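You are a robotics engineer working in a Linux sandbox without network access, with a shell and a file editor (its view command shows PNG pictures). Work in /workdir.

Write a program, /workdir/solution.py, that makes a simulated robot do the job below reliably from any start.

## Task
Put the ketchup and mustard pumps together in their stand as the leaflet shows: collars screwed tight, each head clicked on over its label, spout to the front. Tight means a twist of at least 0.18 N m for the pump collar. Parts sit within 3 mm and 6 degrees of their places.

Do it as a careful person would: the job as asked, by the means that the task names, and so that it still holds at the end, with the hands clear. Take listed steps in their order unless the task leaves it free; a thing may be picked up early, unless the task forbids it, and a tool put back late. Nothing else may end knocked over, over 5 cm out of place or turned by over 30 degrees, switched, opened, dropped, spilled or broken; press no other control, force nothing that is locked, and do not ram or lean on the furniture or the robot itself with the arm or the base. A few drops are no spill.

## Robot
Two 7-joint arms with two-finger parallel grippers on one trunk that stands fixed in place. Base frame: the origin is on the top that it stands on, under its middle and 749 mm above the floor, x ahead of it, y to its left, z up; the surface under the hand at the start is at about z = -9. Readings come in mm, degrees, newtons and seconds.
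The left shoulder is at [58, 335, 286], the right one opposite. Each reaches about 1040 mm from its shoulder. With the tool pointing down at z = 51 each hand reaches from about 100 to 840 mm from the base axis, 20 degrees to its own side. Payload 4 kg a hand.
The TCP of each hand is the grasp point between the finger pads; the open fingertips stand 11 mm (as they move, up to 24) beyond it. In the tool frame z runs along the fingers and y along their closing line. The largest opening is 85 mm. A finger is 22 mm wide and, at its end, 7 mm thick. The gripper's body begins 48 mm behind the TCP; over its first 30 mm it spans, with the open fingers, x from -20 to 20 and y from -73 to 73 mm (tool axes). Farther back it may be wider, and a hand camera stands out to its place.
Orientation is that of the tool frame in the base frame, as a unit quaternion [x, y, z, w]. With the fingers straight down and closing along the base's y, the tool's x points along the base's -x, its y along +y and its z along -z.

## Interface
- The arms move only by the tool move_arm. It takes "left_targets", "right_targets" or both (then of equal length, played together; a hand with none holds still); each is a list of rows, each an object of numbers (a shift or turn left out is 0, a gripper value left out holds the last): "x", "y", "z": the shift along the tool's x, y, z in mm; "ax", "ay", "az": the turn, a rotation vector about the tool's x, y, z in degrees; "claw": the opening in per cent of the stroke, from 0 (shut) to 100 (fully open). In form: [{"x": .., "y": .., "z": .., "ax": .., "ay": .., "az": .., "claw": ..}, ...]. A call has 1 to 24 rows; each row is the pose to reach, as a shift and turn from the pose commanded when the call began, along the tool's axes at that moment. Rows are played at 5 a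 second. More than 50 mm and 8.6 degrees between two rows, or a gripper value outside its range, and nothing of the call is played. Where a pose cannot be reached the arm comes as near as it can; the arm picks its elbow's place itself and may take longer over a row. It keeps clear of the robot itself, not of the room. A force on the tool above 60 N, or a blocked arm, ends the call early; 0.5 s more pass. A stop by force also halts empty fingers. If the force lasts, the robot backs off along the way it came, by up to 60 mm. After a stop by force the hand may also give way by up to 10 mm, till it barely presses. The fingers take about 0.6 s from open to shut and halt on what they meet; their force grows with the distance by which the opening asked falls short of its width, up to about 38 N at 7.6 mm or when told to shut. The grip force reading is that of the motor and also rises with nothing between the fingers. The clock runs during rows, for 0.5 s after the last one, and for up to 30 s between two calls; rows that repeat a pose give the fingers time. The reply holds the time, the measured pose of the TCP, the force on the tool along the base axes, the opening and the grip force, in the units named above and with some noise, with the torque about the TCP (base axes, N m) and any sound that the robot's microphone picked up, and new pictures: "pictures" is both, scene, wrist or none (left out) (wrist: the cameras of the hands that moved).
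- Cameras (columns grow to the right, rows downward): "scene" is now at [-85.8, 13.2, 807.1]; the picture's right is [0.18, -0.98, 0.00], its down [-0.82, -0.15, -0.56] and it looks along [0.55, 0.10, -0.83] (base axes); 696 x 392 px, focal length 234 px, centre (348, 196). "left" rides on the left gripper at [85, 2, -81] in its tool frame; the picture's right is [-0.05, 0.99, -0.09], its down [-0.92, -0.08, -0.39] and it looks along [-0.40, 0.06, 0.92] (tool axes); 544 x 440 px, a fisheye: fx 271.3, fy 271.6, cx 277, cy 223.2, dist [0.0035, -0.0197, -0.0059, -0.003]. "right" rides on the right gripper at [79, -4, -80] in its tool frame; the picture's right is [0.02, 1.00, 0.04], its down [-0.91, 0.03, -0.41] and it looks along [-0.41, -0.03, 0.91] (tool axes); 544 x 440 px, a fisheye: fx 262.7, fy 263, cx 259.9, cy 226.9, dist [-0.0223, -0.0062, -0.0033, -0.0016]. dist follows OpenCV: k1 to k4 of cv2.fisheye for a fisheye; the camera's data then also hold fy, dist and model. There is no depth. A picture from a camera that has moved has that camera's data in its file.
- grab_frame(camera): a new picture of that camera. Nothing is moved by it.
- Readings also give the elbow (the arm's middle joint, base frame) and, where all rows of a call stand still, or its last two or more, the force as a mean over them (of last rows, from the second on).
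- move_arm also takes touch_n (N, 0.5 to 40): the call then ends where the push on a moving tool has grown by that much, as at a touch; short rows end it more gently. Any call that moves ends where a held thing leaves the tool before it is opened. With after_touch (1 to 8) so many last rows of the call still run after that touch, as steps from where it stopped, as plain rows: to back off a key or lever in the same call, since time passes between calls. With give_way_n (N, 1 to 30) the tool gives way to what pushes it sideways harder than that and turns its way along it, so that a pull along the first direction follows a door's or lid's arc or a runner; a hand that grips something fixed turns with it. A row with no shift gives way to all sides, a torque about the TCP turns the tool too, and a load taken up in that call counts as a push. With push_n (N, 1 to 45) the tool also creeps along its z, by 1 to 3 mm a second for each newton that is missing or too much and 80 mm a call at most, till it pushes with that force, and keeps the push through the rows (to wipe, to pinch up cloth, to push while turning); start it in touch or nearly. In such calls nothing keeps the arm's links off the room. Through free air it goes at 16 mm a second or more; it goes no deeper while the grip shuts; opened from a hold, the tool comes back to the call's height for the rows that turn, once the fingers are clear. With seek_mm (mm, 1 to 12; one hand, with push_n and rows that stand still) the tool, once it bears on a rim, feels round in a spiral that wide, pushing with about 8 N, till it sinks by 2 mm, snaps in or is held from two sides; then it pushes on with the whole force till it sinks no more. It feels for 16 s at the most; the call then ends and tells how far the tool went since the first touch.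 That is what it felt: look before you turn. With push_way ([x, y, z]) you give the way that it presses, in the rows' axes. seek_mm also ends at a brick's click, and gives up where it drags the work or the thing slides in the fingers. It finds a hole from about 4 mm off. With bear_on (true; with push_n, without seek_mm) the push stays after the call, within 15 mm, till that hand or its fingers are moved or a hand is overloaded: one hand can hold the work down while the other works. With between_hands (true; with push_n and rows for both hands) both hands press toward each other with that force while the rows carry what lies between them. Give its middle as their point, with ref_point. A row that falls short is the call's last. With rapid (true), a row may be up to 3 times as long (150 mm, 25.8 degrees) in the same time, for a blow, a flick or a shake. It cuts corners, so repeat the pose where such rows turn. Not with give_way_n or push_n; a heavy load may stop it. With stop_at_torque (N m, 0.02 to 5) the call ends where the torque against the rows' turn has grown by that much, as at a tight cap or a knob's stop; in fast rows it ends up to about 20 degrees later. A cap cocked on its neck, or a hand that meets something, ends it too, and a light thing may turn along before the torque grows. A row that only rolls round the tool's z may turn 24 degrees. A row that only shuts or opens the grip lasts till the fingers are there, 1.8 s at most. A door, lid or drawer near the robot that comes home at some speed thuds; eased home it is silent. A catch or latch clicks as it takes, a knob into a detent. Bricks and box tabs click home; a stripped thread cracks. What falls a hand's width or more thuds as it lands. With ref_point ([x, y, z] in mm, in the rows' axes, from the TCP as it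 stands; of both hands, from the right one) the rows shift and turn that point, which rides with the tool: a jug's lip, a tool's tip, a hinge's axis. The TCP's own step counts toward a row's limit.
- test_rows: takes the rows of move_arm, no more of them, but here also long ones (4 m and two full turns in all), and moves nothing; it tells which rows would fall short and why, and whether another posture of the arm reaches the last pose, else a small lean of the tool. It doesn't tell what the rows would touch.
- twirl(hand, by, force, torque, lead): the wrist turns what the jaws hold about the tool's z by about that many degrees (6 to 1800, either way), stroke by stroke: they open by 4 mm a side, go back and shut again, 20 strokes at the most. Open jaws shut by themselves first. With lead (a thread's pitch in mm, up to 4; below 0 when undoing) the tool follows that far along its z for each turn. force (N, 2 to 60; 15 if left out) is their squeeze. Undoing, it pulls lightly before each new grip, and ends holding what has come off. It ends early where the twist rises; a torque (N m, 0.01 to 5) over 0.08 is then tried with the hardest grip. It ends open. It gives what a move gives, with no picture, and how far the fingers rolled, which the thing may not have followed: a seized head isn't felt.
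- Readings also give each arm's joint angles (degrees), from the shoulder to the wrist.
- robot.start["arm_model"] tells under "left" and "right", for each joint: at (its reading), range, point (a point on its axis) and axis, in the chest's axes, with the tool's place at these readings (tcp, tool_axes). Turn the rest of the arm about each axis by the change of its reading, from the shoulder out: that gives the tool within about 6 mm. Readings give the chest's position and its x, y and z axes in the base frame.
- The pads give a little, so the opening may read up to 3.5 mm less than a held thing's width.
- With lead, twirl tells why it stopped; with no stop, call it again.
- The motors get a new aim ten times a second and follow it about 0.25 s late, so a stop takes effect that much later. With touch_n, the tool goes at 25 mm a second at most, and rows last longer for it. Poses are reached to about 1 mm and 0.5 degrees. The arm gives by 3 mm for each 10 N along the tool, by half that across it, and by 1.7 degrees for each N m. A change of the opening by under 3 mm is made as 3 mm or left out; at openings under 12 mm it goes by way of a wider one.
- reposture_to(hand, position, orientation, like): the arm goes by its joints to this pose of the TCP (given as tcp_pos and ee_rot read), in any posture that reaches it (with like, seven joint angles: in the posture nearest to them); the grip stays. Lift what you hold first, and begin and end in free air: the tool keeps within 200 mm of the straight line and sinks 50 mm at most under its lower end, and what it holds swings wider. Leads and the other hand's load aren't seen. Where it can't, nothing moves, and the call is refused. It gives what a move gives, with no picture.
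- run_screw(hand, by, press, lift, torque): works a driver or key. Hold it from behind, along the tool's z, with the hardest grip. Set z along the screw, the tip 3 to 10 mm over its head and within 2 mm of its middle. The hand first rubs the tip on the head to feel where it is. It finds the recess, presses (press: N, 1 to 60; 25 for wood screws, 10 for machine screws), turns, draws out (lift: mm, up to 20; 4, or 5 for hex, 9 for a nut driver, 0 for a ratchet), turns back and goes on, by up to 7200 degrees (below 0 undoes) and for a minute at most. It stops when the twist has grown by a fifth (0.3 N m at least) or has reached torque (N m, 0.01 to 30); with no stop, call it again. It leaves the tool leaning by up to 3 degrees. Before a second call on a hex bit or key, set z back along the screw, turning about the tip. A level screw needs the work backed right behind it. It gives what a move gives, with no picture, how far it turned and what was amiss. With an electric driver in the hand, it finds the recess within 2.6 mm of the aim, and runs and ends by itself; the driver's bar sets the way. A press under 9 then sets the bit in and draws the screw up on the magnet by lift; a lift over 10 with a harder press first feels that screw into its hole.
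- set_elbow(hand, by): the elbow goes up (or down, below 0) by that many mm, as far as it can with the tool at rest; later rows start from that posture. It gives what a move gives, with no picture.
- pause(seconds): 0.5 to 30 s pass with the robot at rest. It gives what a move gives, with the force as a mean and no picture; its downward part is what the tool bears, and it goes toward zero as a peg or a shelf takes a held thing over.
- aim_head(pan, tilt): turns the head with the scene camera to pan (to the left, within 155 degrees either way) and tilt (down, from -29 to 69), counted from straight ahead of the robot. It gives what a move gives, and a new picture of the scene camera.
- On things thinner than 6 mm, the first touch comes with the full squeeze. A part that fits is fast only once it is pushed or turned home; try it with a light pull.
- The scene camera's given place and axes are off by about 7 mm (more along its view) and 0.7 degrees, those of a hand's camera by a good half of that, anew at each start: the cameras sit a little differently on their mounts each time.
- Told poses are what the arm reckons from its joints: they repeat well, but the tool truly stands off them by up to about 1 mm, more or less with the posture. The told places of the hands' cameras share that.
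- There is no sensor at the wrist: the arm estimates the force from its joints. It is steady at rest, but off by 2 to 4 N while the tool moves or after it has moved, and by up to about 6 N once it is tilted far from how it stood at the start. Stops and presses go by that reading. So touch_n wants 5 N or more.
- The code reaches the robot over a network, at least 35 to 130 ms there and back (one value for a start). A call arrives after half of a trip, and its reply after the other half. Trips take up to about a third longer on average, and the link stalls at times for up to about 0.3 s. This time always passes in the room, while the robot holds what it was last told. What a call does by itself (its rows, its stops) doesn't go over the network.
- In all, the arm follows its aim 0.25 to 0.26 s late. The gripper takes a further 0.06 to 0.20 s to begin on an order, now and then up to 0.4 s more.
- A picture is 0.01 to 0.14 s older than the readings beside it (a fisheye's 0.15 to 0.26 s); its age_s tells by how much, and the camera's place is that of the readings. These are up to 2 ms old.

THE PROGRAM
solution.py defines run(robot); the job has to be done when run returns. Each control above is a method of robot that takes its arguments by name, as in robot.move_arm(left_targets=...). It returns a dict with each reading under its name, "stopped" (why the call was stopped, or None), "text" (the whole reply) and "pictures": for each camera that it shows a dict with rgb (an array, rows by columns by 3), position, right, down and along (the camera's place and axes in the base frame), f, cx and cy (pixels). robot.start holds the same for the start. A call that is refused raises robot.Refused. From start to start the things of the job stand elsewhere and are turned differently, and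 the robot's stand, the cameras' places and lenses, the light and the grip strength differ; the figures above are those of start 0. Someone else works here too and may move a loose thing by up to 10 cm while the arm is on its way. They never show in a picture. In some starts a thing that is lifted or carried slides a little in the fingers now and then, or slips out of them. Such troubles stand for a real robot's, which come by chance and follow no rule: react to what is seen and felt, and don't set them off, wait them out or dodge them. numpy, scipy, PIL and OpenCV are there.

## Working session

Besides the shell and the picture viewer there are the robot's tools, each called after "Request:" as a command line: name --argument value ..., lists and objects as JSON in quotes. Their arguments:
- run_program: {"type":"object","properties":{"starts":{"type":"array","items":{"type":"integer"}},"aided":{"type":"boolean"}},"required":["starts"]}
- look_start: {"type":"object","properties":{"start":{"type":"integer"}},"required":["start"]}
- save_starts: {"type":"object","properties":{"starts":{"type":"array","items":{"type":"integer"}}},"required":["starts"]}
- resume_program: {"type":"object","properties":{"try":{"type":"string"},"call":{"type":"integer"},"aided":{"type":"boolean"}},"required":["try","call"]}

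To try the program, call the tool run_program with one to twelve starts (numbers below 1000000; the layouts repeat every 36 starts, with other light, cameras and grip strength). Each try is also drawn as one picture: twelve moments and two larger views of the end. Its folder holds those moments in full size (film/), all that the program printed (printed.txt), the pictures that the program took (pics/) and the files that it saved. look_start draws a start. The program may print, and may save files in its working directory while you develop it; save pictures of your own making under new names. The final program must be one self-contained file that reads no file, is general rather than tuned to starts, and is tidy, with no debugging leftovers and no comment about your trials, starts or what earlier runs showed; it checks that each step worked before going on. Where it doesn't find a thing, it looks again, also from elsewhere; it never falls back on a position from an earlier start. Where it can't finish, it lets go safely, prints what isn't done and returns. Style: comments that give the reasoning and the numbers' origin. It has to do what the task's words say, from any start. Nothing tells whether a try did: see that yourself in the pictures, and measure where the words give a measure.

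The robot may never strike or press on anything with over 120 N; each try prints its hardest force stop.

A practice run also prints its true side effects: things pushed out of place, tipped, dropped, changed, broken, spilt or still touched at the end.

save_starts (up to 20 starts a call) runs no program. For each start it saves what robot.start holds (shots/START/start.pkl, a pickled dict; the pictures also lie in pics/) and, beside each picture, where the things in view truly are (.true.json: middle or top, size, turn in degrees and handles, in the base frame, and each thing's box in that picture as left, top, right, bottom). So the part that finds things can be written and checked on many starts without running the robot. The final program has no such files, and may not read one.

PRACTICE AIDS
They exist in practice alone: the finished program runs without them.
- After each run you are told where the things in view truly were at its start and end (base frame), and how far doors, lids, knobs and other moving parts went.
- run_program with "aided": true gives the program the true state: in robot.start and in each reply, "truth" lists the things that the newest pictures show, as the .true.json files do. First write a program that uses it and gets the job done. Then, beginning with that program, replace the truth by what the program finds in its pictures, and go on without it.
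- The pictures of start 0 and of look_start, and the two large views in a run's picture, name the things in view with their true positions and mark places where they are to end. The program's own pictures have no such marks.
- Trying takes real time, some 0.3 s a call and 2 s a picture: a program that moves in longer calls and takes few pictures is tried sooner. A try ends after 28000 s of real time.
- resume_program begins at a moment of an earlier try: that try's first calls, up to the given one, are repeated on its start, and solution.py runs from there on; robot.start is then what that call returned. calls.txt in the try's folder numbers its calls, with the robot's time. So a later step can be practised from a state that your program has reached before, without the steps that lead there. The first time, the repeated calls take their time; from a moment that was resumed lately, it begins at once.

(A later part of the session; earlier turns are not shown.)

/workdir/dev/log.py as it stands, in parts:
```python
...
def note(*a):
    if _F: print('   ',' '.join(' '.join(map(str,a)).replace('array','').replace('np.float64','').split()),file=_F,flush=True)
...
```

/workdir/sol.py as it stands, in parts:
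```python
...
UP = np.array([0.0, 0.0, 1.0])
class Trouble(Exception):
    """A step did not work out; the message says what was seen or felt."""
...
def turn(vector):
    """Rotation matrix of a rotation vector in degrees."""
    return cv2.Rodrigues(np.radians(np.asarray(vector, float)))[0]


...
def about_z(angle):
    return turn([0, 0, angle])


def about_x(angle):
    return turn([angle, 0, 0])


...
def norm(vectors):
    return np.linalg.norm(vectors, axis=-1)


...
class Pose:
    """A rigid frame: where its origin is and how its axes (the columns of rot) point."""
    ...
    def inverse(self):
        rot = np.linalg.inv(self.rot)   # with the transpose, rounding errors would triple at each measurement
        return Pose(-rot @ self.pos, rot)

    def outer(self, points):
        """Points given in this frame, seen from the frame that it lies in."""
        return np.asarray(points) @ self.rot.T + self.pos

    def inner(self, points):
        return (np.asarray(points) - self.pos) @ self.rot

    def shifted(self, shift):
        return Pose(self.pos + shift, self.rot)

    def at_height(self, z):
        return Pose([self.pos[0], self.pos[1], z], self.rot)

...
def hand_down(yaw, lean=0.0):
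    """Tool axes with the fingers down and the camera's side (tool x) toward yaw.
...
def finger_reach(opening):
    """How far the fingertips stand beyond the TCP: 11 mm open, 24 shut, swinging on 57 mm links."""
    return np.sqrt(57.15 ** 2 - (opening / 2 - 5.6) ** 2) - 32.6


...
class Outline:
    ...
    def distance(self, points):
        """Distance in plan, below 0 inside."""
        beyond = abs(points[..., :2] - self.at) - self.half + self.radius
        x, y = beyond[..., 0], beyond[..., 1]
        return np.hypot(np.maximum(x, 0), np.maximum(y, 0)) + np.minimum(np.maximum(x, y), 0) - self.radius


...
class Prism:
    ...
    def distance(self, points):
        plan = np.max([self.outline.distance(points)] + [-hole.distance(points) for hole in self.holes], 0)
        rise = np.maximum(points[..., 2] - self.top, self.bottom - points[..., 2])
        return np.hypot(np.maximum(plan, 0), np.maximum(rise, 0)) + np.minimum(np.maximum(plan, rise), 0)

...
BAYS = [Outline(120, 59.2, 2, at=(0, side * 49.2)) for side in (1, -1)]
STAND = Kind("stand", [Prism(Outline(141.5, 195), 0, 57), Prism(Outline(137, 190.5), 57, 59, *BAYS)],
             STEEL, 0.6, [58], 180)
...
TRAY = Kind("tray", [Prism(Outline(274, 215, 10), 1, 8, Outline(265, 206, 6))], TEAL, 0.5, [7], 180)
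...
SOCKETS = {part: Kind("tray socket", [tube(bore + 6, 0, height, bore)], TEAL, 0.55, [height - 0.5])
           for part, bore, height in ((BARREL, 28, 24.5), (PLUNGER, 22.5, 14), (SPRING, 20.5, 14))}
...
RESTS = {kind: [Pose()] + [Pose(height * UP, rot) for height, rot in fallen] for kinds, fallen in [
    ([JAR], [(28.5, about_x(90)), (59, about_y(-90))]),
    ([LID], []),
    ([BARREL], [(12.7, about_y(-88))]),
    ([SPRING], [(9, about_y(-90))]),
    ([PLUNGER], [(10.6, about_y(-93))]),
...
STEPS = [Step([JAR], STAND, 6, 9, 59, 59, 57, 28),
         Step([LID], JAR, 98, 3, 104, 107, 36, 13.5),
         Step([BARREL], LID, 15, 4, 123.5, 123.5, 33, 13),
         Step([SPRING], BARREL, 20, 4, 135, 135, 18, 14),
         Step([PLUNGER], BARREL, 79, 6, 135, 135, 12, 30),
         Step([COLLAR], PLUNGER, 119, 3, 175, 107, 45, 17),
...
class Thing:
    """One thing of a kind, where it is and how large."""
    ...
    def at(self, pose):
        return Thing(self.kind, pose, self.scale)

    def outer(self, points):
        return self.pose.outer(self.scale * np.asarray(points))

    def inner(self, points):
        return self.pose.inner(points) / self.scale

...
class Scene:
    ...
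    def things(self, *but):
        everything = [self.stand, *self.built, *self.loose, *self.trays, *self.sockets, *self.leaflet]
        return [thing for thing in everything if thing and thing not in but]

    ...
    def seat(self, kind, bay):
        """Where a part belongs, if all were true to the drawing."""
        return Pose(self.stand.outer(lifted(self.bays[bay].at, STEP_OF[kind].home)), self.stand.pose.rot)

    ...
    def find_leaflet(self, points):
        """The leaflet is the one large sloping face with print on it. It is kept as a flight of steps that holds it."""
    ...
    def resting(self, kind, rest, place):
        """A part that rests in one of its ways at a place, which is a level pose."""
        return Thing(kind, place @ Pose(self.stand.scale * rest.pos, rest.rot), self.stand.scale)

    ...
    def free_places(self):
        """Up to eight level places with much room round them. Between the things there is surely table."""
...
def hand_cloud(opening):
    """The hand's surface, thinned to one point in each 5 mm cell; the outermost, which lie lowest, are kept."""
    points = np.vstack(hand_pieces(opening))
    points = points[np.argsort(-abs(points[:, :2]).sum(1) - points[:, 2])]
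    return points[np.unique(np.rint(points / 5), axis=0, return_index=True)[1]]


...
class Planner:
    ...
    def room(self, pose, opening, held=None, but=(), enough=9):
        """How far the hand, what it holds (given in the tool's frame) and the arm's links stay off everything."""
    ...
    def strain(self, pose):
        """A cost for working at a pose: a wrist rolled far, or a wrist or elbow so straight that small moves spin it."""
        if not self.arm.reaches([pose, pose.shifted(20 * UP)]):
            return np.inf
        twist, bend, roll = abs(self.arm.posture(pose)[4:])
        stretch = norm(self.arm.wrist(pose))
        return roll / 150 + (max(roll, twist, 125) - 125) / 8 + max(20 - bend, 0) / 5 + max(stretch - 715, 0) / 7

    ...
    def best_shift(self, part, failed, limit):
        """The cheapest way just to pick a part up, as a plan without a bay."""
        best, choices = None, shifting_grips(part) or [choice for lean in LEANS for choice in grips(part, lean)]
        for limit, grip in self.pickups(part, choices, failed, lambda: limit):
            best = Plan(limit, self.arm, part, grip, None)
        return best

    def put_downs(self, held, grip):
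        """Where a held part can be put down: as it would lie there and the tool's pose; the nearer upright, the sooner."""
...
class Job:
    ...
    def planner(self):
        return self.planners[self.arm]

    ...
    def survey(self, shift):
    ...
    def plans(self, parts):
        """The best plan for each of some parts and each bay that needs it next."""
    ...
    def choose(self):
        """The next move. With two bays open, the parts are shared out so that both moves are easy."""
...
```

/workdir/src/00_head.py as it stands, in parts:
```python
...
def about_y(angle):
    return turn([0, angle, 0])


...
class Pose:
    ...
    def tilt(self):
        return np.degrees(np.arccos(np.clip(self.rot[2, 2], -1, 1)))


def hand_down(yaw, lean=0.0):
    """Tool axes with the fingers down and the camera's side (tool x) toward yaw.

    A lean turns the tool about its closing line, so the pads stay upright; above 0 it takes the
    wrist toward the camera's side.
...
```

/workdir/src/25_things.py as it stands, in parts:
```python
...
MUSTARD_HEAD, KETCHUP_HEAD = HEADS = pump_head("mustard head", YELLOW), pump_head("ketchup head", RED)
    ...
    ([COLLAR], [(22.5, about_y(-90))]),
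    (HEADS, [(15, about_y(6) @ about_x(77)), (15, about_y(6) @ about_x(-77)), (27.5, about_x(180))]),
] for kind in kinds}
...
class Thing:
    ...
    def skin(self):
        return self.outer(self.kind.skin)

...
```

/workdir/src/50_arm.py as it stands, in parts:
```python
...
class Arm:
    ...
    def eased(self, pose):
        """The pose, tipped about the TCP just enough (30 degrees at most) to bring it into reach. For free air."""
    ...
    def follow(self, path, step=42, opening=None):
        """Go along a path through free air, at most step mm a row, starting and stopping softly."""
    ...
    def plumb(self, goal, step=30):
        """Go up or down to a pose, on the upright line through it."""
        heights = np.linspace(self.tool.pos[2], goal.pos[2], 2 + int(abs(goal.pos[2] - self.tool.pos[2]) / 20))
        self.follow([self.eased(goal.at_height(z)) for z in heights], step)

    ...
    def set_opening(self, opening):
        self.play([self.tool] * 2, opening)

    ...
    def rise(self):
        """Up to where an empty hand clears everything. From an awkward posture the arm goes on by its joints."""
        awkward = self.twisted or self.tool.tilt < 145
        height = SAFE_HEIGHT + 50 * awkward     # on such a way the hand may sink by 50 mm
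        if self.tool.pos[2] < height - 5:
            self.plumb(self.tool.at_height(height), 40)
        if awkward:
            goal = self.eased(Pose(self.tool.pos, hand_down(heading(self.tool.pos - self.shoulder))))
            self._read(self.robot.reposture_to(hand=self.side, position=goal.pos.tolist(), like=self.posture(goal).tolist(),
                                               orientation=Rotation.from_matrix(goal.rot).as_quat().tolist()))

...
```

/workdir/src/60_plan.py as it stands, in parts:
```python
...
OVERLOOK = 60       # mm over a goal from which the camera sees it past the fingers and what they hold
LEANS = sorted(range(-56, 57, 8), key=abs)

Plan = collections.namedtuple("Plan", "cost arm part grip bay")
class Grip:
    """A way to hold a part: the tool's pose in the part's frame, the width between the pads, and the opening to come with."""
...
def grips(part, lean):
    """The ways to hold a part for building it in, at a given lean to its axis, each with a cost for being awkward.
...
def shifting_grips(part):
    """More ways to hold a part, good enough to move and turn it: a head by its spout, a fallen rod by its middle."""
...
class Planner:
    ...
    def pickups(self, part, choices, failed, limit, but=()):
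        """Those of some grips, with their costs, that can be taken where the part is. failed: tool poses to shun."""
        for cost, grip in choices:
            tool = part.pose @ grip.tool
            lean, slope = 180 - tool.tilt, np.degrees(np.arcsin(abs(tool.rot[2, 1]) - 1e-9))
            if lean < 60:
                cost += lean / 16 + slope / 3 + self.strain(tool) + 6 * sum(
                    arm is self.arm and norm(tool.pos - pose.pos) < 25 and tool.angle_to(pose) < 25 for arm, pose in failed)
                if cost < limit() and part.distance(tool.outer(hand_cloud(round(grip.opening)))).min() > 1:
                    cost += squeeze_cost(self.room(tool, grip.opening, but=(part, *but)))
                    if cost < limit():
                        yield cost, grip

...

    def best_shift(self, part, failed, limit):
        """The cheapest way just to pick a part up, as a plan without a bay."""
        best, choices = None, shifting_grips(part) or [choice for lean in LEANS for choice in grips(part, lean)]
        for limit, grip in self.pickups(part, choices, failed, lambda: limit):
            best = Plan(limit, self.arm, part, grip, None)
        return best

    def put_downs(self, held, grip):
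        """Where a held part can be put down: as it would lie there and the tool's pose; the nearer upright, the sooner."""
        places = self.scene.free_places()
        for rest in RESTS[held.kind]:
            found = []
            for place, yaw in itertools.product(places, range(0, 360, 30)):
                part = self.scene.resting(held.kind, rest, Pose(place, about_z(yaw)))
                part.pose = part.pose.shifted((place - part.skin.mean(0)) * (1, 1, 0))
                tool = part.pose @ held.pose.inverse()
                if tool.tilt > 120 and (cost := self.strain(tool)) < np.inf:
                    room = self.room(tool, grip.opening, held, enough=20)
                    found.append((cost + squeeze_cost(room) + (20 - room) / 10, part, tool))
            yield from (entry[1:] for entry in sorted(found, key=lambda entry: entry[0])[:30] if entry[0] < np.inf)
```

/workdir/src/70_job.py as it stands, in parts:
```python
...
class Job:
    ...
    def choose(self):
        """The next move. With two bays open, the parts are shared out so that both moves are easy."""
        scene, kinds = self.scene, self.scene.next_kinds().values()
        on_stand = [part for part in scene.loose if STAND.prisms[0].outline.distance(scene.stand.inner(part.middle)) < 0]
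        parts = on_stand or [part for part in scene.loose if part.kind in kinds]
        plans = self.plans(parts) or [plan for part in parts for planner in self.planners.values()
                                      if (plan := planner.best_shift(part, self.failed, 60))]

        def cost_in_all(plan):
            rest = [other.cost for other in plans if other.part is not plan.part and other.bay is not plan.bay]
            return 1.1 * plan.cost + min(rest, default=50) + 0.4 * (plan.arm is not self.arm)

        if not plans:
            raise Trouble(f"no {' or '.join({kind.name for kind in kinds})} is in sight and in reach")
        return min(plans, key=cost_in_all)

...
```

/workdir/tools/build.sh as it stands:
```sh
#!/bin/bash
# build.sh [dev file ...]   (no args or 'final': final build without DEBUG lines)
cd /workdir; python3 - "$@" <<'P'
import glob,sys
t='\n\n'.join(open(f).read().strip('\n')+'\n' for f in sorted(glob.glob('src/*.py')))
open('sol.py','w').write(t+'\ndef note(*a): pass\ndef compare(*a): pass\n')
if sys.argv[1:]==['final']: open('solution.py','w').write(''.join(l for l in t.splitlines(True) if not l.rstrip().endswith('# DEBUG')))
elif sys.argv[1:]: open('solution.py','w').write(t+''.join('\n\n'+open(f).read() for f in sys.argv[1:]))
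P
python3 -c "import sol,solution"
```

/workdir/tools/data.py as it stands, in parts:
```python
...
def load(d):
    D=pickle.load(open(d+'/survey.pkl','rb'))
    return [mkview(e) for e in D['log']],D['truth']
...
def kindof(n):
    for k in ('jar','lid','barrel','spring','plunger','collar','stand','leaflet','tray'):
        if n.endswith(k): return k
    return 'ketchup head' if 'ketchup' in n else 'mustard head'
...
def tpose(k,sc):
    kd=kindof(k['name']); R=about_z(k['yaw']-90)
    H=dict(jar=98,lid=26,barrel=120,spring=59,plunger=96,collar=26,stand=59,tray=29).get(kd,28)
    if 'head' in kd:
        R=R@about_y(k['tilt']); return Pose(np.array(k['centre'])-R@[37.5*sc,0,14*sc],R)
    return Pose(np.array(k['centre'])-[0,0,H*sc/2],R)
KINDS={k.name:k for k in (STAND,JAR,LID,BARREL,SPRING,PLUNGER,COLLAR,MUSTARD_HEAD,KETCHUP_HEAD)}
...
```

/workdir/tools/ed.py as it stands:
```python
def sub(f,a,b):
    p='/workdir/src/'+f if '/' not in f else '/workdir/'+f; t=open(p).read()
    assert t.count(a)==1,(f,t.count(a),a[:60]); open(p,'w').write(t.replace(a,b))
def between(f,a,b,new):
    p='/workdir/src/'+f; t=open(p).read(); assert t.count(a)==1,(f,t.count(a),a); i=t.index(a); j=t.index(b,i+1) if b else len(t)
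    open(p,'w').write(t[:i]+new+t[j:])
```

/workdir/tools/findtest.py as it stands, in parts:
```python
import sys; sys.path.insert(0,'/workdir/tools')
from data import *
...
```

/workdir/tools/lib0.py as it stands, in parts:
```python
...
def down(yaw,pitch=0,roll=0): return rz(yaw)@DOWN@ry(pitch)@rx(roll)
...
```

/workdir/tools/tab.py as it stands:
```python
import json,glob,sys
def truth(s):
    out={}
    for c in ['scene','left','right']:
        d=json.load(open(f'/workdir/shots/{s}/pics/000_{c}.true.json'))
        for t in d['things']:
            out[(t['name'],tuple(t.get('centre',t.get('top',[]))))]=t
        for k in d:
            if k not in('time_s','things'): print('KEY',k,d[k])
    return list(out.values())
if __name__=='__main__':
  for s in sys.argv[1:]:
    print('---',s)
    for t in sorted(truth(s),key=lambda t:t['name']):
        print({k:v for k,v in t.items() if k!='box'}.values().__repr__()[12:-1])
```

```bash
cd /workdir && cat > tools/plantest.py <<'EOF'
import sys; sys.path.insert(0,'/workdir/tools')
from data import *
from tab import truth
from multiprocessing import Pool
cv2.setNumThreads(1)
def setup(s):
    tt={(k['name'],tuple(k['centre'])):k for k in truth(s)}
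    for f in glob.glob('runs/*/survey.pkl'):
        if int(f.split('start')[1].split('/')[0])%36==s: tt.update({(k['name'],tuple(k['centre'])):k for k in pickle.load(open(f,'rb'))['truth']}); break
    tt=list(tt.values()); sc=np.mean([k['size'][2]/120 for k in tt if 'barrel' in k['name']])
    T=[Thing(KINDS[kindof(k['name'])],tpose(k,sc),sc) for k in tt if kindof(k['name']) in KINDS]
    class R: start=pickle.load(open(f'shots/{s}/start.pkl','rb'))
    J=Job(R); S=J.scene; S.loose=[t for t in T if t.kind is not STAND]
    if len(S.loose)==len(T): return None
    S.stand=[t for t in T if t.kind is STAND][0]; S.bays=dict(zip(HEADS,BAYS)); S.pumps={h:[] for h in HEADS}
    for t in tt:
        if 'tray' in t['name']:
            S.trays.append(Thing(TRAY,Pose(t['centre'],about_z(t['yaw']-90)).at_height(S.floor),sc))
            for k,q in zip(SOCKETS.values(),((39.5,64,4),(39.5,0,4),(100,64,4))): S.sockets.append(Thing(k,Pose(tpose(t,sc).outer(sc*np.array(q)*[1,1 if 'ketc' in t['name'] else -1,1])),sc))
        if 'leaflet' in t['name']:
            F=Pose(t['centre'],about_z(t['yaw']-90)).at_height(S.floor); S.find_leaflet(F.outer([(t['size'][1]/2-z/2,y,z) for y in np.linspace(-175,175,20) for z in range(30,200,20)]))
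    return J
def attempt(J,part):
    S=J.scene; out=''; keep=list(S.loose)
    for hop in range(4):
        pl=J.plans([part])
        if pl: out+='%.0f'%min(p.cost for p in pl); break
        sh=[p for P in J.planners.values() if (p:=P.best_shift(part,[],60))]
        if not sh: out+='NOGRIP'; break
        p=min(sh,key=lambda p:p.cost); J.arm=p.arm; S.loose.remove(part); held=part.at(p.grip.tool.inverse())
        opts=list(J.planner.put_downs(held,p.grip))
        if not opts: out+='NOPUT'; break
        part=next((o for o in opts if J.plans([o[0]])),opts[0])[0]; S.loose.append(part); out+='s%.0f>'%p.cost
    S.loose[:]=keep; return out
def one(s):
    J=setup(s)
    if not J: return f'{s} no stand'
    S=J.scene; out=f'{s}:'; t0=time.time(); rng=np.random.default_rng(s+SEED); worst=0
    for step in STEPS:
        for n in range(2):
            try: best=J.choose()
            except Trouble as e: return out+' '+str(e)
            part=best.part; S.loose.remove(part)
            if best.cost>3: out+=f' [{part.kind.name[:4]} c{best.cost:.0f}]'
            if any(k in part.kind.name for k in KS):
                for _ in range(100):
                    rest=RESTS[part.kind][1+rng.integers(len(RESTS[part.kind])-1)]; yaw=rng.uniform(0,360)
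                    f=S.resting(part.kind,rest,Pose([*(part.pose.pos[:2]+rng.normal(size=2)*25),S.floor],about_z(yaw)))
                    if any(TRAY.prisms[0].outline.distance(t.inner(f.middle))<0 for t in S.trays): f.pose=f.pose.shifted(4*UP)
                    sk=np.vstack([f.skin,f.outer(np.linspace(0,f.kind.height,12)[:,None]*UP)])
                    if all(o.distance(sk).min()>0 and f.distance(o.skin).min()>0 for o in S.things(*S.trays)): break
                S.loose.append(f); t1=time.time(); out+=f' {part.kind.name.split()[-1][:2]}{RESTS[part.kind].index(rest)}:'+attempt(J,f); S.loose.remove(f); worst=max(worst,time.time()-t1)
            S.pumps[best.bay].append(part.at(S.seat(part.kind,best.bay)))
    return out+' %.0fs worst %.0f'%(time.time()-t0,worst)
if __name__=='__main__':
    KS=sys.argv[1].split(','); SEED=int(sys.argv[2]) if sys.argv[2:] else 0
    with Pool(2) as p:
        for o in p.imap(one,range(20)): print(o,flush=True)
EOF
timeout 570 python3 tools/plantest.py barrel,spring,plunger 2>&1 | tail -24 | cut -c1-200
```

```text
0: ba1:NOGRIP ba1:s2>13 sp1:17 sp1:12 pl1:12 pl1:NOGRIP 15s worst 5
1: ba1:12 ba1:12 sp1:18 sp1:s0>8 pl1:NOGRIP pl1:NOGRIP [must c3] 17s worst 5
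2: ba1:7 ba1:NOGRIP sp1:NOGRIP sp1:NOGRIP pl1:14 pl1:s0>7 [must c4] 7s worst 1
3: [jar c5] ba1:NOGRIP ba1:16 sp1:17 sp1:s3>20 pl1:15 pl1:8 16s worst 2
4: ba1:8 ba1:NOGRIP sp1:12 sp1:s7>8 pl1:NOGRIP pl1:7 7s worst 1
5: [barr c3] ba1:12 ba1:11 sp1:NOGRIP [spri c3] sp1:8 pl1:7 pl1:NOGRIP [ketc c8] 37s worst 9
6: ba1:NOGRIP ba1:7 sp1:7 sp1:s0>14 pl1:8 pl1:8 7s worst 1
7: ba1:s3>12 ba1:7 sp1:12 sp1:13 pl1:13 pl1:s1>12 [ketc c5] 39s worst 3
8: [jar c8] ba1:6 ba1:7 sp1:7 sp1:NOGRIP pl1:s0>13 pl1:10 [coll c6] 22s worst 3
9: ba1:s0>17 ba1:8 sp1:NOGRIP sp1:NOGRIP pl1:NOGRIP pl1:NOGRIP 15s worst 6
10: [jar c6] ba1:s2>13 ba1:NOGRIP sp1:7 sp1:s1>7 pl1:s2>13 pl1:8 [coll c3] 18s worst 5
11: ba1:NOGRIP ba1:22 sp1:8 sp1:NOGRIP pl1:NOGRIP pl1:s6>7 [must c4] 14s worst 3
12: ba1:11 ba1:13 sp1:7 sp1:9 pl1:15 pl1:14 17s worst 1
13: ba1:7 ba1:7 sp1:13 sp1:s3>11 pl1:NOGRIP pl1:7 7s worst 1
14: ba1:20 ba1:s2>13 sp1:NOGRIP sp1:8 pl1:NOGRIP pl1:9 6s worst 1
15: ba1:7 ba1:10 sp1:7 sp1:6 pl1:s1>7 pl1:s6>7 11s worst 3
16: [jar c4] [barr c3] ba1:NOGRIP ba1:9 sp1:s1>7 sp1:s0>14 pl1:s1>7 pl1:7 19s worst 2
17: ba1:9 ba1:6 sp1:s0>7 sp1:7 pl1:7 pl1:NOGRIP 8s worst 2
18 no stand
19: ba1:7 ba1:7 sp1:NOGRIP sp1:7 pl1:s0>13 pl1:7 25s worst 5
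```

```bash
cd /workdir/tools && python3 - <<'E'
from ed import *
between('60_plan.py','def shifting_grips(part):','@functools.lru_cache(None)\ndef hand_cloud', '''def shifting_grips(part):
    """More ways to hold a part, good enough to move and turn it: a head by its spout, a fallen rod anywhere along it."""
    holds = rots = []
    if part.kind in HEADS:
        holds = [((x, 0, 19), 10) for x in (40, 60)]
        rots = [about_x(roll) @ hand_down(yaw, lean) for roll in range(0, 360, 12) for yaw in (0, 180) for lean in (0, -20, 20)]
    elif part.fallen and not part.kind.symmetry:
        holds = [((0, 0, z), 2 * prism.outline.radius) for z in part.kind.height * np.linspace(0.07, 0.93, 7)
                 for prism in part.kind.prisms if prism.bottom < z < prism.top]
        rots = [hand_down(yaw, lean + more) for yaw, lean in ((0, 90), (180, -90)) for more in range(-40, 41, 20)]
    return [((gap < 7) + norm(part.outer(spot) - part.middle) / 20,
             Grip(part, Pose(part.scale * np.array(spot), rot) @ Pose(7 * UP), part.scale * width, gap))
            for spot, width in holds for rot in rots for gap in (7, 3)]


''')
E
cd ..; tools/build.sh; timeout 570 python3 tools/plantest.py barrel,spring,plunger 2>&1 | tail -24 | cut -c1-200
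```

```text
0: ba1:s13>7 ba1:s2>13 sp1:17 sp1:12 pl1:12 pl1:s10>15 21s worst 5
1: ba1:12 ba1:12 sp1:18 sp1:s0>8 pl1:NOGRIP pl1:NOGRIP [must c3] 18s worst 5
2: ba1:7 ba1:s2>18 sp1:NOGRIP sp1:s3>14 pl1:14 pl1:s0>7 [must c4] 14s worst 4
3: [jar c5] ba1:s5>7 ba1:16 sp1:17 sp1:s2>20 pl1:15 pl1:8 23s worst 7
4: ba1:8 ba1:s2>12 sp1:12 sp1:s0>7 pl1:s2>18 pl1:7 13s worst 5
5: [barr c3] ba1:12 ba1:11 sp1:s1>12 [spri c3] sp1:8 pl1:7 pl1:s4>7 [ketc c8] 47s worst 10
6: ba1:s2>12 ba1:7 sp1:7 sp1:s0>14 pl1:8 pl1:8 9s worst 2
7: ba1:s3>12 ba1:7 sp1:12 sp1:13 pl1:13 pl1:s1>12 [ketc c5] 39s worst 3
8: [jar c8] ba1:6 ba1:7 sp1:7 sp1:s4>7 pl1:s0>13 pl1:10 [coll c6] 23s worst 2
9: ba1:s0>17 ba1:8 sp1:s5>13 sp1:NOGRIP pl1:s7>7 pl1:NOGRIP 20s worst 6
10: [jar c6] ba1:s2>12 ba1:s8>7 sp1:7 sp1:12 pl1:7 pl1:13 [coll c3] 23s worst 9
11: ba1:s4>17 ba1:22 sp1:7 sp1:10 pl1:NOGRIP pl1:s3>7 [must c4] 19s worst 6
12: ba1:11 ba1:13 sp1:7 sp1:9 pl1:15 pl1:14 17s worst 1
13: ba1:7 ba1:7 sp1:13 sp1:s2>16 pl1:s2>14 pl1:7 10s worst 3
14: ba1:20 ba1:s2>13 sp1:s2>7 sp1:8 pl1:NOGRIP pl1:9 7s worst 2
15: ba1:7 ba1:10 sp1:7 sp1:6 pl1:s1>7 pl1:s3>7 11s worst 3
16: [jar c4] [barr c3] ba1:NOGRIP ba1:9 sp1:s1>7 sp1:s0>14 pl1:s1>7 pl1:7 19s worst 3
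17: ba1:9 ba1:6 sp1:s0>7 sp1:7 pl1:7 pl1:s2>23 9s worst 2
18 no stand
19: ba1:7 ba1:7 sp1:s4>12 sp1:7 pl1:10 pl1:s1>20 23s worst 3
```

```bash
cd /workdir; timeout 575 python3 tools/plantest.py jar,collar,head 2>&1 | tail -24 | cut -c1-200
```

```text
0: ja2:10 ja2:10 co1:s1>7 co1:s2>19 he1:NOGRIP he3:s9>s2>s2>s2> 12s worst 2
1: ja1:NOGRIP ja1:NOGRIP co1:7 co1:s5>7 he1:NOGRIP [ketc c3] he1:s15>1 12s worst 1
2: ja2:s7>1 ja2:s9>1 co1:11 co1:13 [must c4] he2:NOGRIP he2:s14>1 7s worst 1
3: ja2:6 [jar c5] ja1:NOGRIP co1:7 co1:s2>12 he1:s15>0 he1:s14>0 14s worst 1
4: ja2:10 ja2:6 co1:8 co1:20 he3:s2>s2>s2>s2> he2:s15>2 8s worst 1
5: ja2:NOGRIP ja2:s7>1 [barr c3] [spri c3] co1:6 co1:21 he2:s16>0 [ketc c8] he3:NOGRIP 31s worst 2
6: ja1:NOGRIP ja1:NOGRIP co1:16 co1:13 he3:s5>s2>s2>s2> he1:s15>0 6s worst 1
7: ja2:13 ja1:NOGRIP co1:17 co1:13 he3:s3>s2>s2>s2> [ketc c5] he3:s8>s2>s2>s2> 34s worst 1
8: ja2:7 [jar c8] ja1:NOGRIP co1:7 [coll c6] co1:s9>12 he1:NOGRIP he1:NOGRIP 20s worst 2
9: ja2:s7>1 ja2:9 co1:s9>17 co1:s0>17 he1:NOGRIP he2:s14>1 11s worst 2
10: ja2:NOGRIP [jar c6] ja1:NOGRIP co1:s3>7 [coll c3] co1:6 he3:s10>s2>s2>s2> he1:s14>1 19s worst 9
11: ja1:NOGRIP ja2:NOGRIP co1:7 co1:12 [must c4] he1:s19>0 he3:s2>s2>s2>s2> 10s worst 1
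12: ja1:NOGRIP ja1:NOGRIP co1:s1>6 co1:s2>8 he3:s4>s2>s2>s2> he1:s15>0 22s worst 4
13: ja2:6 ja2:NOGRIP co1:s0>19 co1:7 he3:s2>s2>s2>s2> he2:s17>2 10s worst 3
14: ja2:s11>0 ja1:NOGRIP co1:s1>18 co1:21 he1:s13>0 he3:s5>s2>s2>s2> 8s worst 2
15: ja2:NOGRIP ja2:NOGRIP co1:12 co1:7 he2:s15>0 he3:s3>s2>s2>s2> 8s worst 2
16: ja2:NOGRIP [jar c4] ja2:NOGRIP [barr c3] co1:s1>9 co1:7 he1:NOGRIP he3:s8>s2>s2>s2> 17s worst 3
17: ja2:NOGRIP ja2:9 co1:7 co1:s1>14 he3:s2>s2>s2>s2> he3:s2>s2>s2>s2> 8s worst 1
18 no stand
19: ja2:NOGRIP ja2:NOGRIP co1:7 co1:s2>7 he1:s13>0 he1:s14>0 20s worst 1
```

```bash
cd /workdir/tools && python3 - <<'E'
from ed import *
between('60_plan.py','    def best_shift(','    def put_downs(', '''    def best_shift(self, part, failed, limit):
        """The best way just to pick a part up, as a plan without a bay. It counts how far the grip lets the part be righted."""
        def least_tilt(grip):
            return min([180] + [rest.tilt for rest in RESTS[part.kind] if (rest @ grip.tool).lean < MOST_LEAN])

        best, choices = None, shifting_grips(part) or [choice for lean in LEANS for choice in grips(part, lean)]
        choices = [(cost + least_tilt(grip) / 3, grip) for cost, grip in choices]
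        for limit, grip in self.pickups(part, choices, failed, lambda: limit):
            best = Plan(limit, self.arm, part, grip, None)
        return best

''')
sub('60_plan.py','''            lean, slope = 180 - tool.tilt, np.degrees(np.arcsin(abs(tool.rot[2, 1]) - 1e-9))
            if lean < 60:
                cost += lean / 16''','''            slope = np.degrees(np.arcsin(abs(tool.rot[2, 1]) - 1e-9))    # of the closing line
            if tool.lean < MOST_LEAN:
                cost += tool.lean / 16''')
sub('60_plan.py','if tool.tilt > 120 and','if tool.lean < MOST_LEAN and')
sub('60_plan.py','''LEANS = sorted(range(-56, 57, 8), key=abs)''','''MOST_LEAN = 60      # of the hand; beyond that, the wrist comes too near the table
LEANS = sorted(range(-56, 57, 8), key=abs)''')
sub('00_head.py','''        return np.degrees(np.arccos(np.clip(self.rot[2, 2], -1, 1)))
''','''        return np.degrees(np.arccos(np.clip(self.rot[2, 2], -1, 1)))

    @property
    def lean(self):
        """For a tool: how far it is from pointing straight down."""
        return 180 - self.tilt
''')
sub('50_arm.py','self.tool.tilt < 145','self.tool.lean > 35')
sub('70_job.py','planner.best_shift(part, self.failed, 60)','planner.best_shift(part, self.failed, 120)')
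sub('25_things.py','(27.5, about_x(180))','(29, about_y(5) @ about_x(180))')
E
cd ..; tools/build.sh; timeout 570 python3 tools/plantest.py head 2>&1 | tail -24 | cut -c1-200
```

```text
0: he3:NOGRIP he2:NOGRIP 6s worst 0
1: he1:NOGRIP [ketc c3] he1:s14>0 9s worst 1
2: [must c4] he3:NOGRIP he1:s14>1 4s worst 1
3: [jar c5] he3:NOGRIP he1:NOGRIP 11s worst 0
4: he3:NOGRIP he3:NOGRIP 4s worst 0
5: [barr c3] [spri c3] he3:NOGRIP [ketc c8] he3:NOGRIP 25s worst 0
6: he2:s18>2 he2:s16>2 5s worst 1
7: he3:NOGRIP [ketc c5] he2:s15>2 31s worst 1
8: [jar c8] [coll c6] he3:NOGRIP he1:s14>0 17s worst 1
9: he3:NOGRIP he3:NOGRIP 7s worst 0
10: [jar c6] [coll c3] he3:NOGRIP he3:NOGRIP 7s worst 0
11: [must c4] he1:s15>0 he1:NOGRIP 7s worst 1
12: he2:s14>0 he1:s15>2 15s worst 1
13: he3:NOGRIP he2:s15>2 5s worst 1
14: he1:s14>0 he3:NOGRIP 4s worst 1
15: he3:NOGRIP he3:NOGRIP 4s worst 0
16: [jar c4] [barr c3] he2:s14>2 he1:s14>0 14s worst 1
17: he3:NOGRIP he3:NOGRIP 4s worst 0
18 no stand
19: he2:s14>1 he2:s14>0 18s worst 1
```

```bash
cd /workdir/tools && python3 - <<'E'
from ed import *
sub('25_things.py','(29, about_y(5) @ about_x(180))','(28.3, about_y(3) @ about_x(180))')
E
cd ..; tools/build.sh; python3 - <<'E' 2>&1 | head -30
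import sys; sys.path.insert(0,'tools')
from plantest import *
J=setup(4); S=J.scene
pl=S.free_places()[0]
for r in (3,1):
  f=S.resting(MUSTARD_HEAD,RESTS[MUSTARD_HEAD][r],Pose(pl,about_z(30)))
  P=J.planners[J.arms[0]]; print(pl,f.skin[:,2].min(),S.floor)
  for c,g in shifting_grips(f):
    t=f.pose@g.tool
    if t.lean<60 and abs(t.rot[2,0])<.15 and c<2.5 and t.rot[0,0]>0: print(r,round(c,1),round(t.lean),[round((q@g.tool).lean) for q in RESTS[MUSTARD_HEAD]],round(P.strain(t),1),round(f.distance(t.outer(hand_cloud(round(g.opening)))).min(),1),round(P.room(t,g.opening,but=(f,)),1), round(t.inner(f.outer([40,0,19]))[2]-finger_reach(g.width),1))
E
```

```text
[258.37 331.92  -9.27] -9.24390973088332 -9.270833333333336
3 1.9 48 [132, 150, 55, 48] 0.7 -1.7 9.0 2.2
3 1.9 36 [144, 139, 67, 36] inf 1.0 9.0 2.6
3 1.9 24 [156, 127, 79, 24] inf 3.5 9.0 1.4
3 1.9 12 [168, 115, 91, 12] inf 5.4 9.0 -1.2
3 1.9 3 [180, 103, 103, 3] inf 7.2 9.0 -4.8
3 1.9 12 [168, 91, 115, 12] 0.6 5.4 9.0 -1.2
3 1.9 24 [156, 79, 127, 24] 0.5 3.5 9.0 1.4
3 1.9 36 [144, 67, 139, 36] 0.5 1.0 9.0 2.6
3 1.9 48 [132, 55, 150, 48] 0.5 -1.7 9.0 2.2
[258.37 331.92  -9.27] -8.62041426993 -9.270833333333336
1 1.9 55 [132, 55, 150, 48] 0.7 -4.2 3.5 -2.3
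1 1.9 55 [129, 55, 141, 50] inf -4.5 3.6 -2.4
1 1.9 43 [120, 43, 162, 60] inf -3.5 9.0 -2.1
1 1.9 32 [108, 32, 172, 72] inf -3.3 9.0 -3.2
1 1.9 20 [96, 20, 171, 84] inf -3.6 9.0 -5.6
1 1.9 9 [84, 9, 160, 96] 1.7 -3.1 9.0 -7.0
1 1.9 8 [72, 8, 148, 108] 0.7 -3.0 9.0 -7.0
1 1.9 18 [60, 18, 137, 120] 0.4 -1.8 9.0 -6.1
1 1.9 30 [48, 30, 125, 132] 0.4 2.2 9.0 -3.5
1 1.9 41 [36, 41, 113, 144] 0.5 2.4 9.0 -2.2
1 1.9 53 [24, 53, 101, 156] 0.5 0.2 5.4 -2.2
1 1.9 53 [31, 53, 98, 147] 0.6 -0.1 5.3 -2.2
```

```bash
cd /workdir/tools && python3 - <<'E'
from ed import *
between('60_plan.py','    def best_shift(','    def put_downs(', '''    def best_shift(self, part, failed, limit):
        """The cheapest way just to pick a part up, as a plan without a bay."""
        best, choices = None, shifting_grips(part) or [choice for lean in LEANS for choice in grips(part, lean)]
        for limit, grip in self.pickups(part, choices, failed, lambda: limit):
            best = Plan(limit, self.arm, part, grip, None)
        return best

''')
sub('60_plan.py','''    if part.kind in HEADS:
        holds = [((x, 0, 19)''','''    if part.kind in HEADS and part.pose.tilt < 135:     # one that lies on its top can't be righted
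        holds = [((x, 0, 19)''')
sub('70_job.py','planner.best_shift(part, self.failed, 120)','planner.best_shift(part, self.failed, 60)')
E
cd ..; cat > dev/drop.py <<'EOF'
# harness: lets parts fall after the first lift, as a slip would
_take=Job.take; _D={}
def _dropping(self,part,grip):
    _take(self,part,grip); arm=self.arm
    if 'rng' not in _D:
        _D['rng']=rng=np.random.default_rng(int(self.robot.start['pictures']['scene']['rgb'].sum()))
        _D['todo']={k for k,p in dict(jar=.25,lid=.25,barrel=.6,spring=.6,plunger=.6,collar=.25,head=.5).items() if rng.random()<p}; note('DROPLIST',_D['todo'])
    k=part.kind.name.split()[-1]; rng=_D['rng']
    if k in _D['todo']:
        _D['todo'].remove(k); rod=k in('barrel','spring','plunger'); d=about_z(rng.uniform(0,360))
        goal=arm.eased(Pose(arm.tool.pos+d@[rng.uniform(3,25),0,rng.uniform(0,15)],turn(about_z(rng.uniform(0,360))@[rng.uniform(3,12),0,0])@arm.tool.rot))
        arm.follow([goal]); note('DROP',k)
        arm.set_opening(grip.opening); arm.plumb(arm.tool.shifted(30*UP))
        raise Trouble('harness drop')
Job.take=_dropping
EOF
tools/build.sh dev/log.py dev/drop.py
```

```text
(no output)
```

Request:
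run_program --starts '[37,38,39,40,42,44]' --aided true

```text
start 37: the program ran to its end; ended at 1069 s after 736 calls; force stops 0; side effects: none; picture: runs/023_start37/film.png
truly, at the start (base frame, mm): sauce jar middle [733.0, -331.0, 50.0], turned 132.0 degrees; pump lid middle [649.0, -268.0, 14.0], turned 122.0 degrees; pump barrel middle [680.0, -12.0, 57.0], turned -133.0 degrees; pump spring middle [656.0, -53.0, 27.0], turned 55.0 degrees; pump plunger middle [739.0, -210.0, 49.0], turned 75.0 degrees; sauce jar middle [215.0, 214.0, 50.0], turned -38.0 degrees; pump lid middle [303.0, 144.0, 14.0], turned -32.0 degrees; pump barrel middle [464.0, 171.0, 57.0], turned 101.0 degrees; pump spring middle [380.0, 105.0, 27.0], turned 44.0 degrees; pump plunger middle [297.0, 255.0, 49.0], turned -20.0 degrees; pump collar middle [757.0, -154.0, 14.0], turned 111.0 degrees; ketchup pump head middle [811.0, -223.0, 19.0], turned 148.0 degrees; pump collar middle [377.0, 280.0, 14.0], turned -11.0 degrees; mustard pump head middle [287.0, 321.0, 19.0], turned 139.0 degrees; sauce pump stand middle [457.0, -41.0, 27.0], turned 134.0 degrees; mustard pump tray middle [295.0, 227.0, 11.0], turned 139.0 degrees
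truly, at the end (base frame, mm): sauce jar middle [492.0, -77.0, 53.0], turned 134.0 degrees; pump lid middle [492.0, -77.0, 109.0], turned 135.0 degrees; pump plunger middle [492.0, -76.0, 126.0], turned 89.0 degrees; sauce jar middle [423.0, -5.0, 53.0], turned -46.0 degrees; pump lid middle [423.0, -5.0, 109.0], turned -46.0 degrees; pump plunger middle [423.0, -5.0, 126.0], turned -35.0 degrees; pump collar middle [423.0, -5.0, 125.0], turned 107.0 degrees; ketchup pump head middle [520.0, -49.0, 178.0], turned 134.0 degrees; pump collar middle [492.0, -77.0, 125.0], turned -110.0 degrees; mustard pump head middle [452.0, 21.0, 178.0], turned 133.0 degrees; sauce pump leaflet middle [461.0, -387.0, 120.0], turned 122.0 degrees
Setback: harness drop.
Setback: the spring is not where it should be.
Both pumps are put together.

start 38: the program ran to its end; ended at 592 s after 472 calls; force stops 0; side effects: none; picture: runs/023_start38/film.png
truly, at the start (base frame, mm): sauce jar middle [461.0, -156.0, 46.0], turned 62.0 degrees; pump lid middle [489.0, -57.0, 9.0], turned 64.0 degrees; pump barrel middle [647.0, 14.0, 53.0], turned 64.0 degrees; pump spring middle [591.0, -94.0, 26.0], turned 174.0 degrees; pump plunger middle [617.0, -211.0, 45.0], turned -116.0 degrees; sauce jar middle [468.0, 509.0, 46.0], turned -79.0 degrees; pump lid middle [482.0, 424.0, 9.0], turned -86.0 degrees; pump barrel middle [670.0, 322.0, 53.0], turned -91.0 degrees; pump spring middle [509.0, 326.0, 22.0], turned 165.0 degrees; pump plunger middle [572.0, 463.0, 45.0], turned -15.0 degrees; pump collar middle [645.0, -107.0, 9.0], turned -91.0 degrees; ketchup pump head middle [591.0, -183.0, 14.0], turned 82.0 degrees; pump collar middle [620.0, 462.0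, 9.0], turned -74.0 degrees; mustard pump head middle [517.0, 607.0, 6.0], turned -114.0 degrees; sauce pump leaflet middle [231.0, -59.0, 123.0], turned 86.0 degrees; sauce pump stand middle [490.0, 185.0, 22.0], turned 90.0 degrees
truly, at the end (base frame, mm): sauce jar middle [489.0, 136.0, 49.0], turned 90.0 degrees; pump lid middle [489.0, 135.0, 105.0], turned 90.0 degrees; pump barrel middle [491.0, 235.0, 69.0], turned -105.0 degrees; pump spring middle [591.0, -94.0, 26.0], turned 174.0 degrees; pump plunger middle [617.0, -211.0, 45.0], turned -116.0 degrees; sauce jar middle [491.0, 235.0, 49.0], turned -90.0 degrees; pump lid middle [491.0, 235.0, 105.0], turned -90.0 degrees; pump barrel middle [489.0, 135.0, 69.0], turned -92.0 degrees; pump spring middle [482.0, 333.0, 7.0], turned 122.0 degrees; pump plunger middle [572.0, 463.0, 45.0], turned -15.0 degrees; pump collar middle [645.0, -107.0, 9.0], turned -91.0 degrees; ketchup pump head middle [591.0, -183.0, 14.0], turned 82.0 degrees; pump collar middle [620.0, 462.0, 9.0], turned -74.0 degrees; mustard pump head middle [517.0, 607.0, 6.0], turned -114.0 degrees; mustard pump tray middle [533.0, 463.0, 6.0], turned 91.0 degrees
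Setback: harness drop.
Setback: a spring beside the barrel has moved.
Setback: harness drop.
Setback: harness drop.
Setback: the spring is not where it should be.
Setback: the spring is not where it should be.
Setback: it found no way there; nothing moved.
Setback: it found no way there; nothing moved.
Setback: it found no way there; nothing moved.
Setback: it found no way there; nothing moved.
Setback: it found no way there; nothing moved.
The right hand can't be put to rest: it found no way there; nothing moved.
Not done: building in the mustard pump's spring; building in the ketchup pump's spring; building in the mustard pump's plunger; building in the ketchup pump's plunger; building in the mustard pump's collar; building in the ketchup pump's collar; building in the mustard pump's head; building in the ketchup pump's head.

start 39: the program ran to its end; ended at 738 s after 576 calls; force stops 0; side effects: none; picture: runs/023_start39/film.png
truly, at the start (base frame, mm): sauce jar middle [696.0, -297.0, 45.0], turned -46.0 degrees; pump lid middle [631.0, -230.0, 10.0], turned 119.0 degrees; pump barrel middle [507.0, -211.0, 51.0], turned -124.0 degrees; pump spring middle [521.0, -270.0, 22.0], turned -40.0 degrees; pump plunger middle [719.0, -185.0, 44.0], turned 91.0 degrees; sauce jar middle [177.0, 270.0, 41.0], turned -35.0 degrees; pump lid middle [247.0, 17.0, 10.0], turned 137.0 degrees; pump barrel middle [134.0, 79.0, 55.0], turned -95.0 degrees; pump spring middle [106.0, 189.0, 22.0], turned 161.0 degrees; pump plunger middle [278.0, 121.0, 44.0], turned 108.0 degrees; pump collar middle [764.0, -146.0, 10.0], turned 30.0 degrees; ketchup pump head middle [784.0, -208.0, 15.0], turned 139.0 degrees; pump collar middle [332.0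, 152.0, 10.0], turned 2.0 degrees; mustard pump head middle [245.0, 181.0, 15.0], turned 140.0 degrees; mustard pump tray middle [254.0, 92.0, 8.0], turned 140.0 degrees; sauce pump stand middle [428.0, -89.0, 22.0], turned 133.0 degrees
truly, at the end (base frame, mm): sauce jar middle [396.0, -54.0, 48.0], turned -47.0 degrees; pump lid middle [460.0, -123.0, 100.0], turned 132.0 degrees; pump barrel middle [460.0, -123.0, 66.0], turned -110.0 degrees; pump spring middle [608.0, -426.0, 2.0], turned -120.0 degrees; pump plunger middle [719.0, -185.0, 44.0], turned 91.0 degrees; sauce jar middle [460.0, -123.0, 48.0], turned 133.0 degrees; pump lid middle [397.0, -53.0, 100.0], turned 133.0 degrees; pump barrel middle [397.0, -54.0, 66.0], turned -54.0 degrees; pump plunger middle [278.0, 121.0, 44.0], turned 108.0 degrees; pump collar middle [764.0, -146.0, 10.0], turned 30.0 degrees; ketchup pump head middle [784.0, -208.0, 15.0], turned 139.0 degrees; pump collar middle [332.0, 152.0, 10.0], turned 2.0 degrees; mustard pump head middle [245.0, 181.0, 15.0], turned 140.0 degrees; sauce pump leaflet middle [463.0, -540.0, 120.0], turned 123.0 degrees
Setback: harness drop.
Setback: the spring is not where it should be.
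Setback: no spring is in sight and in reach.
Setback: the spring is not where it should be.
Setback: the spring is not where it should be.
Setback: the spring lay so that it has to be put down and gripped anew.
Setback: no spring is in sight and in reach.
Setback: the spring is not where it should be.
Setback: the spring is not where it should be.
Not done: building in the mustard pump's spring; building in the ketchup pump's plunger; building in the mustard pump's plunger; building in the ketchup pump's collar; building in the mustard pump's collar; building in the ketchup pump's head; building in the mustard pump's head.

start 40: the program ran to its end; ended at 1214 s after 905 calls; force stops 0; side effects: none; picture: runs/023_start40/film.png
truly, at the start (base frame, mm): sauce jar middle [486.0, -229.0, 42.0], turned 118.0 degrees; pump lid middle [430.0, -130.0, 7.0], turned 117.0 degrees; pump barrel middle [472.0, 17.0, 48.0], turned -124.0 degrees; pump spring middle [381.0, 14.0, 19.0], turned 122.0 degrees; pump plunger middle [521.0, -110.0, 41.0], turned -166.0 degrees; sauce jar middle [474.0, 483.0, 42.0], turned -92.0 degrees; pump lid middle [471.0, 408.0, 7.0], turned -91.0 degrees; pump barrel middle [499.0, 604.0, 48.0], turned -99.0 degrees; pump spring middle [651.0, 307.0, 19.0], turned -61.0 degrees; pump plunger middle [572.0, 448.0, 41.0], turned 47.0 degrees; pump collar middle [593.0, -88.0, 7.0], turned -51.0 degrees; ketchup pump head middle [588.0, -238.0, 6.0], turned 161.0 degrees; pump collar middle [639.0, 461.0, 7.0], turned -20.0 degrees; mustard pump head middle [598.0, 511.0, 12.0], turned 89.0 degrees; sauce pump leaflet middle [184.0, -29.0, 119.0], turned 85.0 degrees; ketchup pump tray middle [506.0, -150.0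, 5.0], turned 117.0 degrees
truly, at the end (base frame, mm): sauce jar middle [469.0, 129.0, 45.0], turned 87.0 degrees; pump lid middle [469.0, 129.0, 97.0], turned 88.0 degrees; pump plunger middle [469.0, 129.0, 113.0], turned -138.0 degrees; sauce jar middle [474.0, 223.0, 45.0], turned -93.0 degrees; pump lid middle [473.0, 224.0, 97.0], turned -92.0 degrees; pump collar middle [469.0, 129.0, 112.0], turned 88.0 degrees; ketchup pump head middle [506.0, 127.0, 162.0], turned 87.0 degrees; pump collar middle [473.0, 224.0, 112.0], turned 1.0 degrees; mustard pump head middle [510.0, 222.0, 162.0], turned 87.0 degrees; mustard pump tray middle [534.0, 449.0, 5.0], turned 89.0 degrees
Setback: harness drop.
Setback: harness drop.
Setback: the left arm did not get through: stopped in row 5 (left hand): the held thing left the tool; the commanded pose is now the measured one.
Setback: harness drop.
Setback: the spring is not where it should be.
Setback: harness drop.
Both pumps are put together.

start 42: the program ran to its end; ended at 1270 s after 963 calls; force stops 0; side effects: none; picture: runs/023_start42/film.png
truly, at the start (base frame, mm): sauce jar middle [495.0, -343.0, 50.0], turned -107.0 degrees; pump lid middle [538.0, -232.0, 16.0], turned -110.0 degrees; pump barrel middle [557.0, -152.0, 57.0], turned -171.0 degrees; pump spring middle [406.0, -216.0, 28.0], turned -124.0 degrees; pump plunger middle [619.0, -298.0, 49.0], turned 130.0 degrees; sauce jar middle [466.0, 346.0, 50.0], turned -75.0 degrees; pump lid middle [506.0, 242.0, 16.0], turned -96.0 degrees; pump barrel middle [481.0, 438.0, 57.0], turned -74.0 degrees; pump spring middle [371.0, 268.0, 28.0], turned 120.0 degrees; pump plunger middle [560.0, 304.0, 49.0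], turned -17.0 degrees; pump collar middle [666.0, -329.0, 16.0], turned -58.0 degrees; ketchup pump head middle [620.0, -389.0, 20.0], turned 74.0 degrees; pump collar middle [613.0, 328.0, 16.0], turned 151.0 degrees; mustard pump head middle [591.0, 368.0, 20.0], turned 104.0 degrees; sauce pump stand middle [486.0, 6.0, 28.0], turned 94.0 degrees; sauce pump leaflet middle [259.0, -310.0, 125.0], turned 105.0 degrees
truly, at the end (base frame, mm): sauce jar middle [490.0, -40.0, 53.0], turned -86.0 degrees; pump lid middle [489.0, -39.0, 105.0], turned -86.0 degrees; pump barrel middle [482.0, 52.0, 72.0], turned -145.0 degrees; pump plunger middle [619.0, -298.0, 49.0], turned 130.0 degrees; sauce jar middle [483.0, 53.0, 53.0], turned -86.0 degrees; pump lid middle [482.0, 52.0, 105.0], turned -86.0 degrees; pump barrel middle [490.0, -39.0, 72.0], turned -125.0 degrees; pump spring middle [372.0, 206.0, 8.0], turned 2.0 degrees; pump plunger middle [560.0, 304.0, 49.0], turned -17.0 degrees; pump collar middle [666.0, -329.0, 16.0], turned -58.0 degrees; ketchup pump head middle [621.0, -390.0, 20.0], turned 74.0 degrees; pump collar middle [613.0, 328.0, 16.0], turned 151.0 degrees; mustard pump head middle [591.0, 368.0, 20.0], turned 104.0 degrees; sauce pump leaflet middle [259.0, -310.0, 125.0], turned 105.0 degrees
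Setback: harness drop.
Setback: harness drop.
Setback: harness drop.
Setback: harness drop.
Setback: the fingers missed the spring.
Setback: the spring is not where it should be.
Setback: no spring is in sight and in reach.
Setback: the spring is not where it should be.
Setback: no spring is in sight and in reach.
Setback: no spring is in sight and in reach.
Setback: the fingers missed the spring.
Setback: no spring is in sight and in reach.
Not done: building in the mustard pump's spring; building in the ketchup pump's plunger; building in the mustard pump's plunger; building in the ketchup pump's collar; building in the mustard pump's collar; building in the ketchup pump's head; building in the mustard pump's head.

start 44: the program ran to its end; ended at 768 s after 594 calls; force stops 0; side effects: sp spring1 on the floor; picture: runs/023_start44/film.png
truly, at the start (base frame, mm): sauce jar middle [712.0, -311.0, 45.0], turned 134.0 degrees; pump lid middle [632.0, -94.0, 6.0], turned 133.0 degrees; pump barrel middle [610.0, -229.0, 55.0], turned -141.0 degrees; pump spring middle [328.0, 198.0, 26.0], turned 175.0 degrees; pump plunger middle [764.0, -217.0, 44.0], turned 155.0 degrees; sauce jar middle [146.0, 258.0, 41.0], turned -61.0 degrees; pump lid middle [278.0, 107.0, 10.0], turned -109.0 degrees; pump barrel middle [305.0, 336.0, 51.0], turned -133.0 degrees; pump spring middle [380.0, 335.0, 22.0], turned -9.0 degrees; pump plunger middle [707.0, -239.0, 44.0], turned 153.0 degrees; pump collar middle [782.0, -170.0, 9.0], turned 95.0 degrees; ketchup pump head middle [824.0, -252.0, 14.0], turned 129.0 degrees; pump collar middle [371.0, 229.0, 9.0], turned 44.0 degrees; mustard pump head middle [306.0, 264.0, 14.0], turned 130.0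 degrees; sauce pump leaflet middle [423.0, -477.0, 123.0], turned 130.0 degrees; sauce pump stand middle [460.0, -43.0, 22.0], turned 133.0 degrees
truly, at the end (base frame, mm): sauce jar middle [493.0, -77.0, 47.0], turned 133.0 degrees; pump lid middle [493.0, -77.0, 101.0], turned 133.0 degrees; pump barrel middle [493.0, -78.0, 66.0], turned -129.0 degrees; pump plunger middle [764.0, -217.0, 44.0], turned 155.0 degrees; sauce jar middle [428.0, -7.0, 47.0], turned -47.0 degrees; pump lid middle [428.0, -7.0, 101.0], turned -47.0 degrees; pump barrel middle [428.0, -7.0, 66.0], turned 178.0 degrees; pump plunger middle [707.0, -239.0, 44.0], turned 153.0 degrees; pump collar middle [782.0, -170.0, 9.0], turned 95.0 degrees; ketchup pump head middle [824.0, -252.0, 14.0], turned 129.0 degrees; pump collar middle [365.0, 239.0, 9.0], turned 46.0 degrees; mustard pump head middle [299.0, 273.0, 14.0], turned 131.0 degrees; sauce pump leaflet middle [423.0, -477.0, 123.0], turned 130.0 degrees
Setback: harness drop.
Setback: harness drop.
Setback: the spring is not where it should be.
Setback: the spring is not where it should be.
Setback: the spring is not where it should be.
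Setback: the spring is not where it should be.
Setback: the spring is not where it should be.
Setback: the spring is not where it should be.
Setback: the spring is not where it should be.
Setback: the fingers missed the spring.
Not done: building in the ketchup pump's spring; building in the mustard pump's plunger; building in the ketchup pump's plunger; building in the mustard pump's collar; building in the ketchup pump's collar; building in the mustard pump's head; building in the ketchup pump's head.
```

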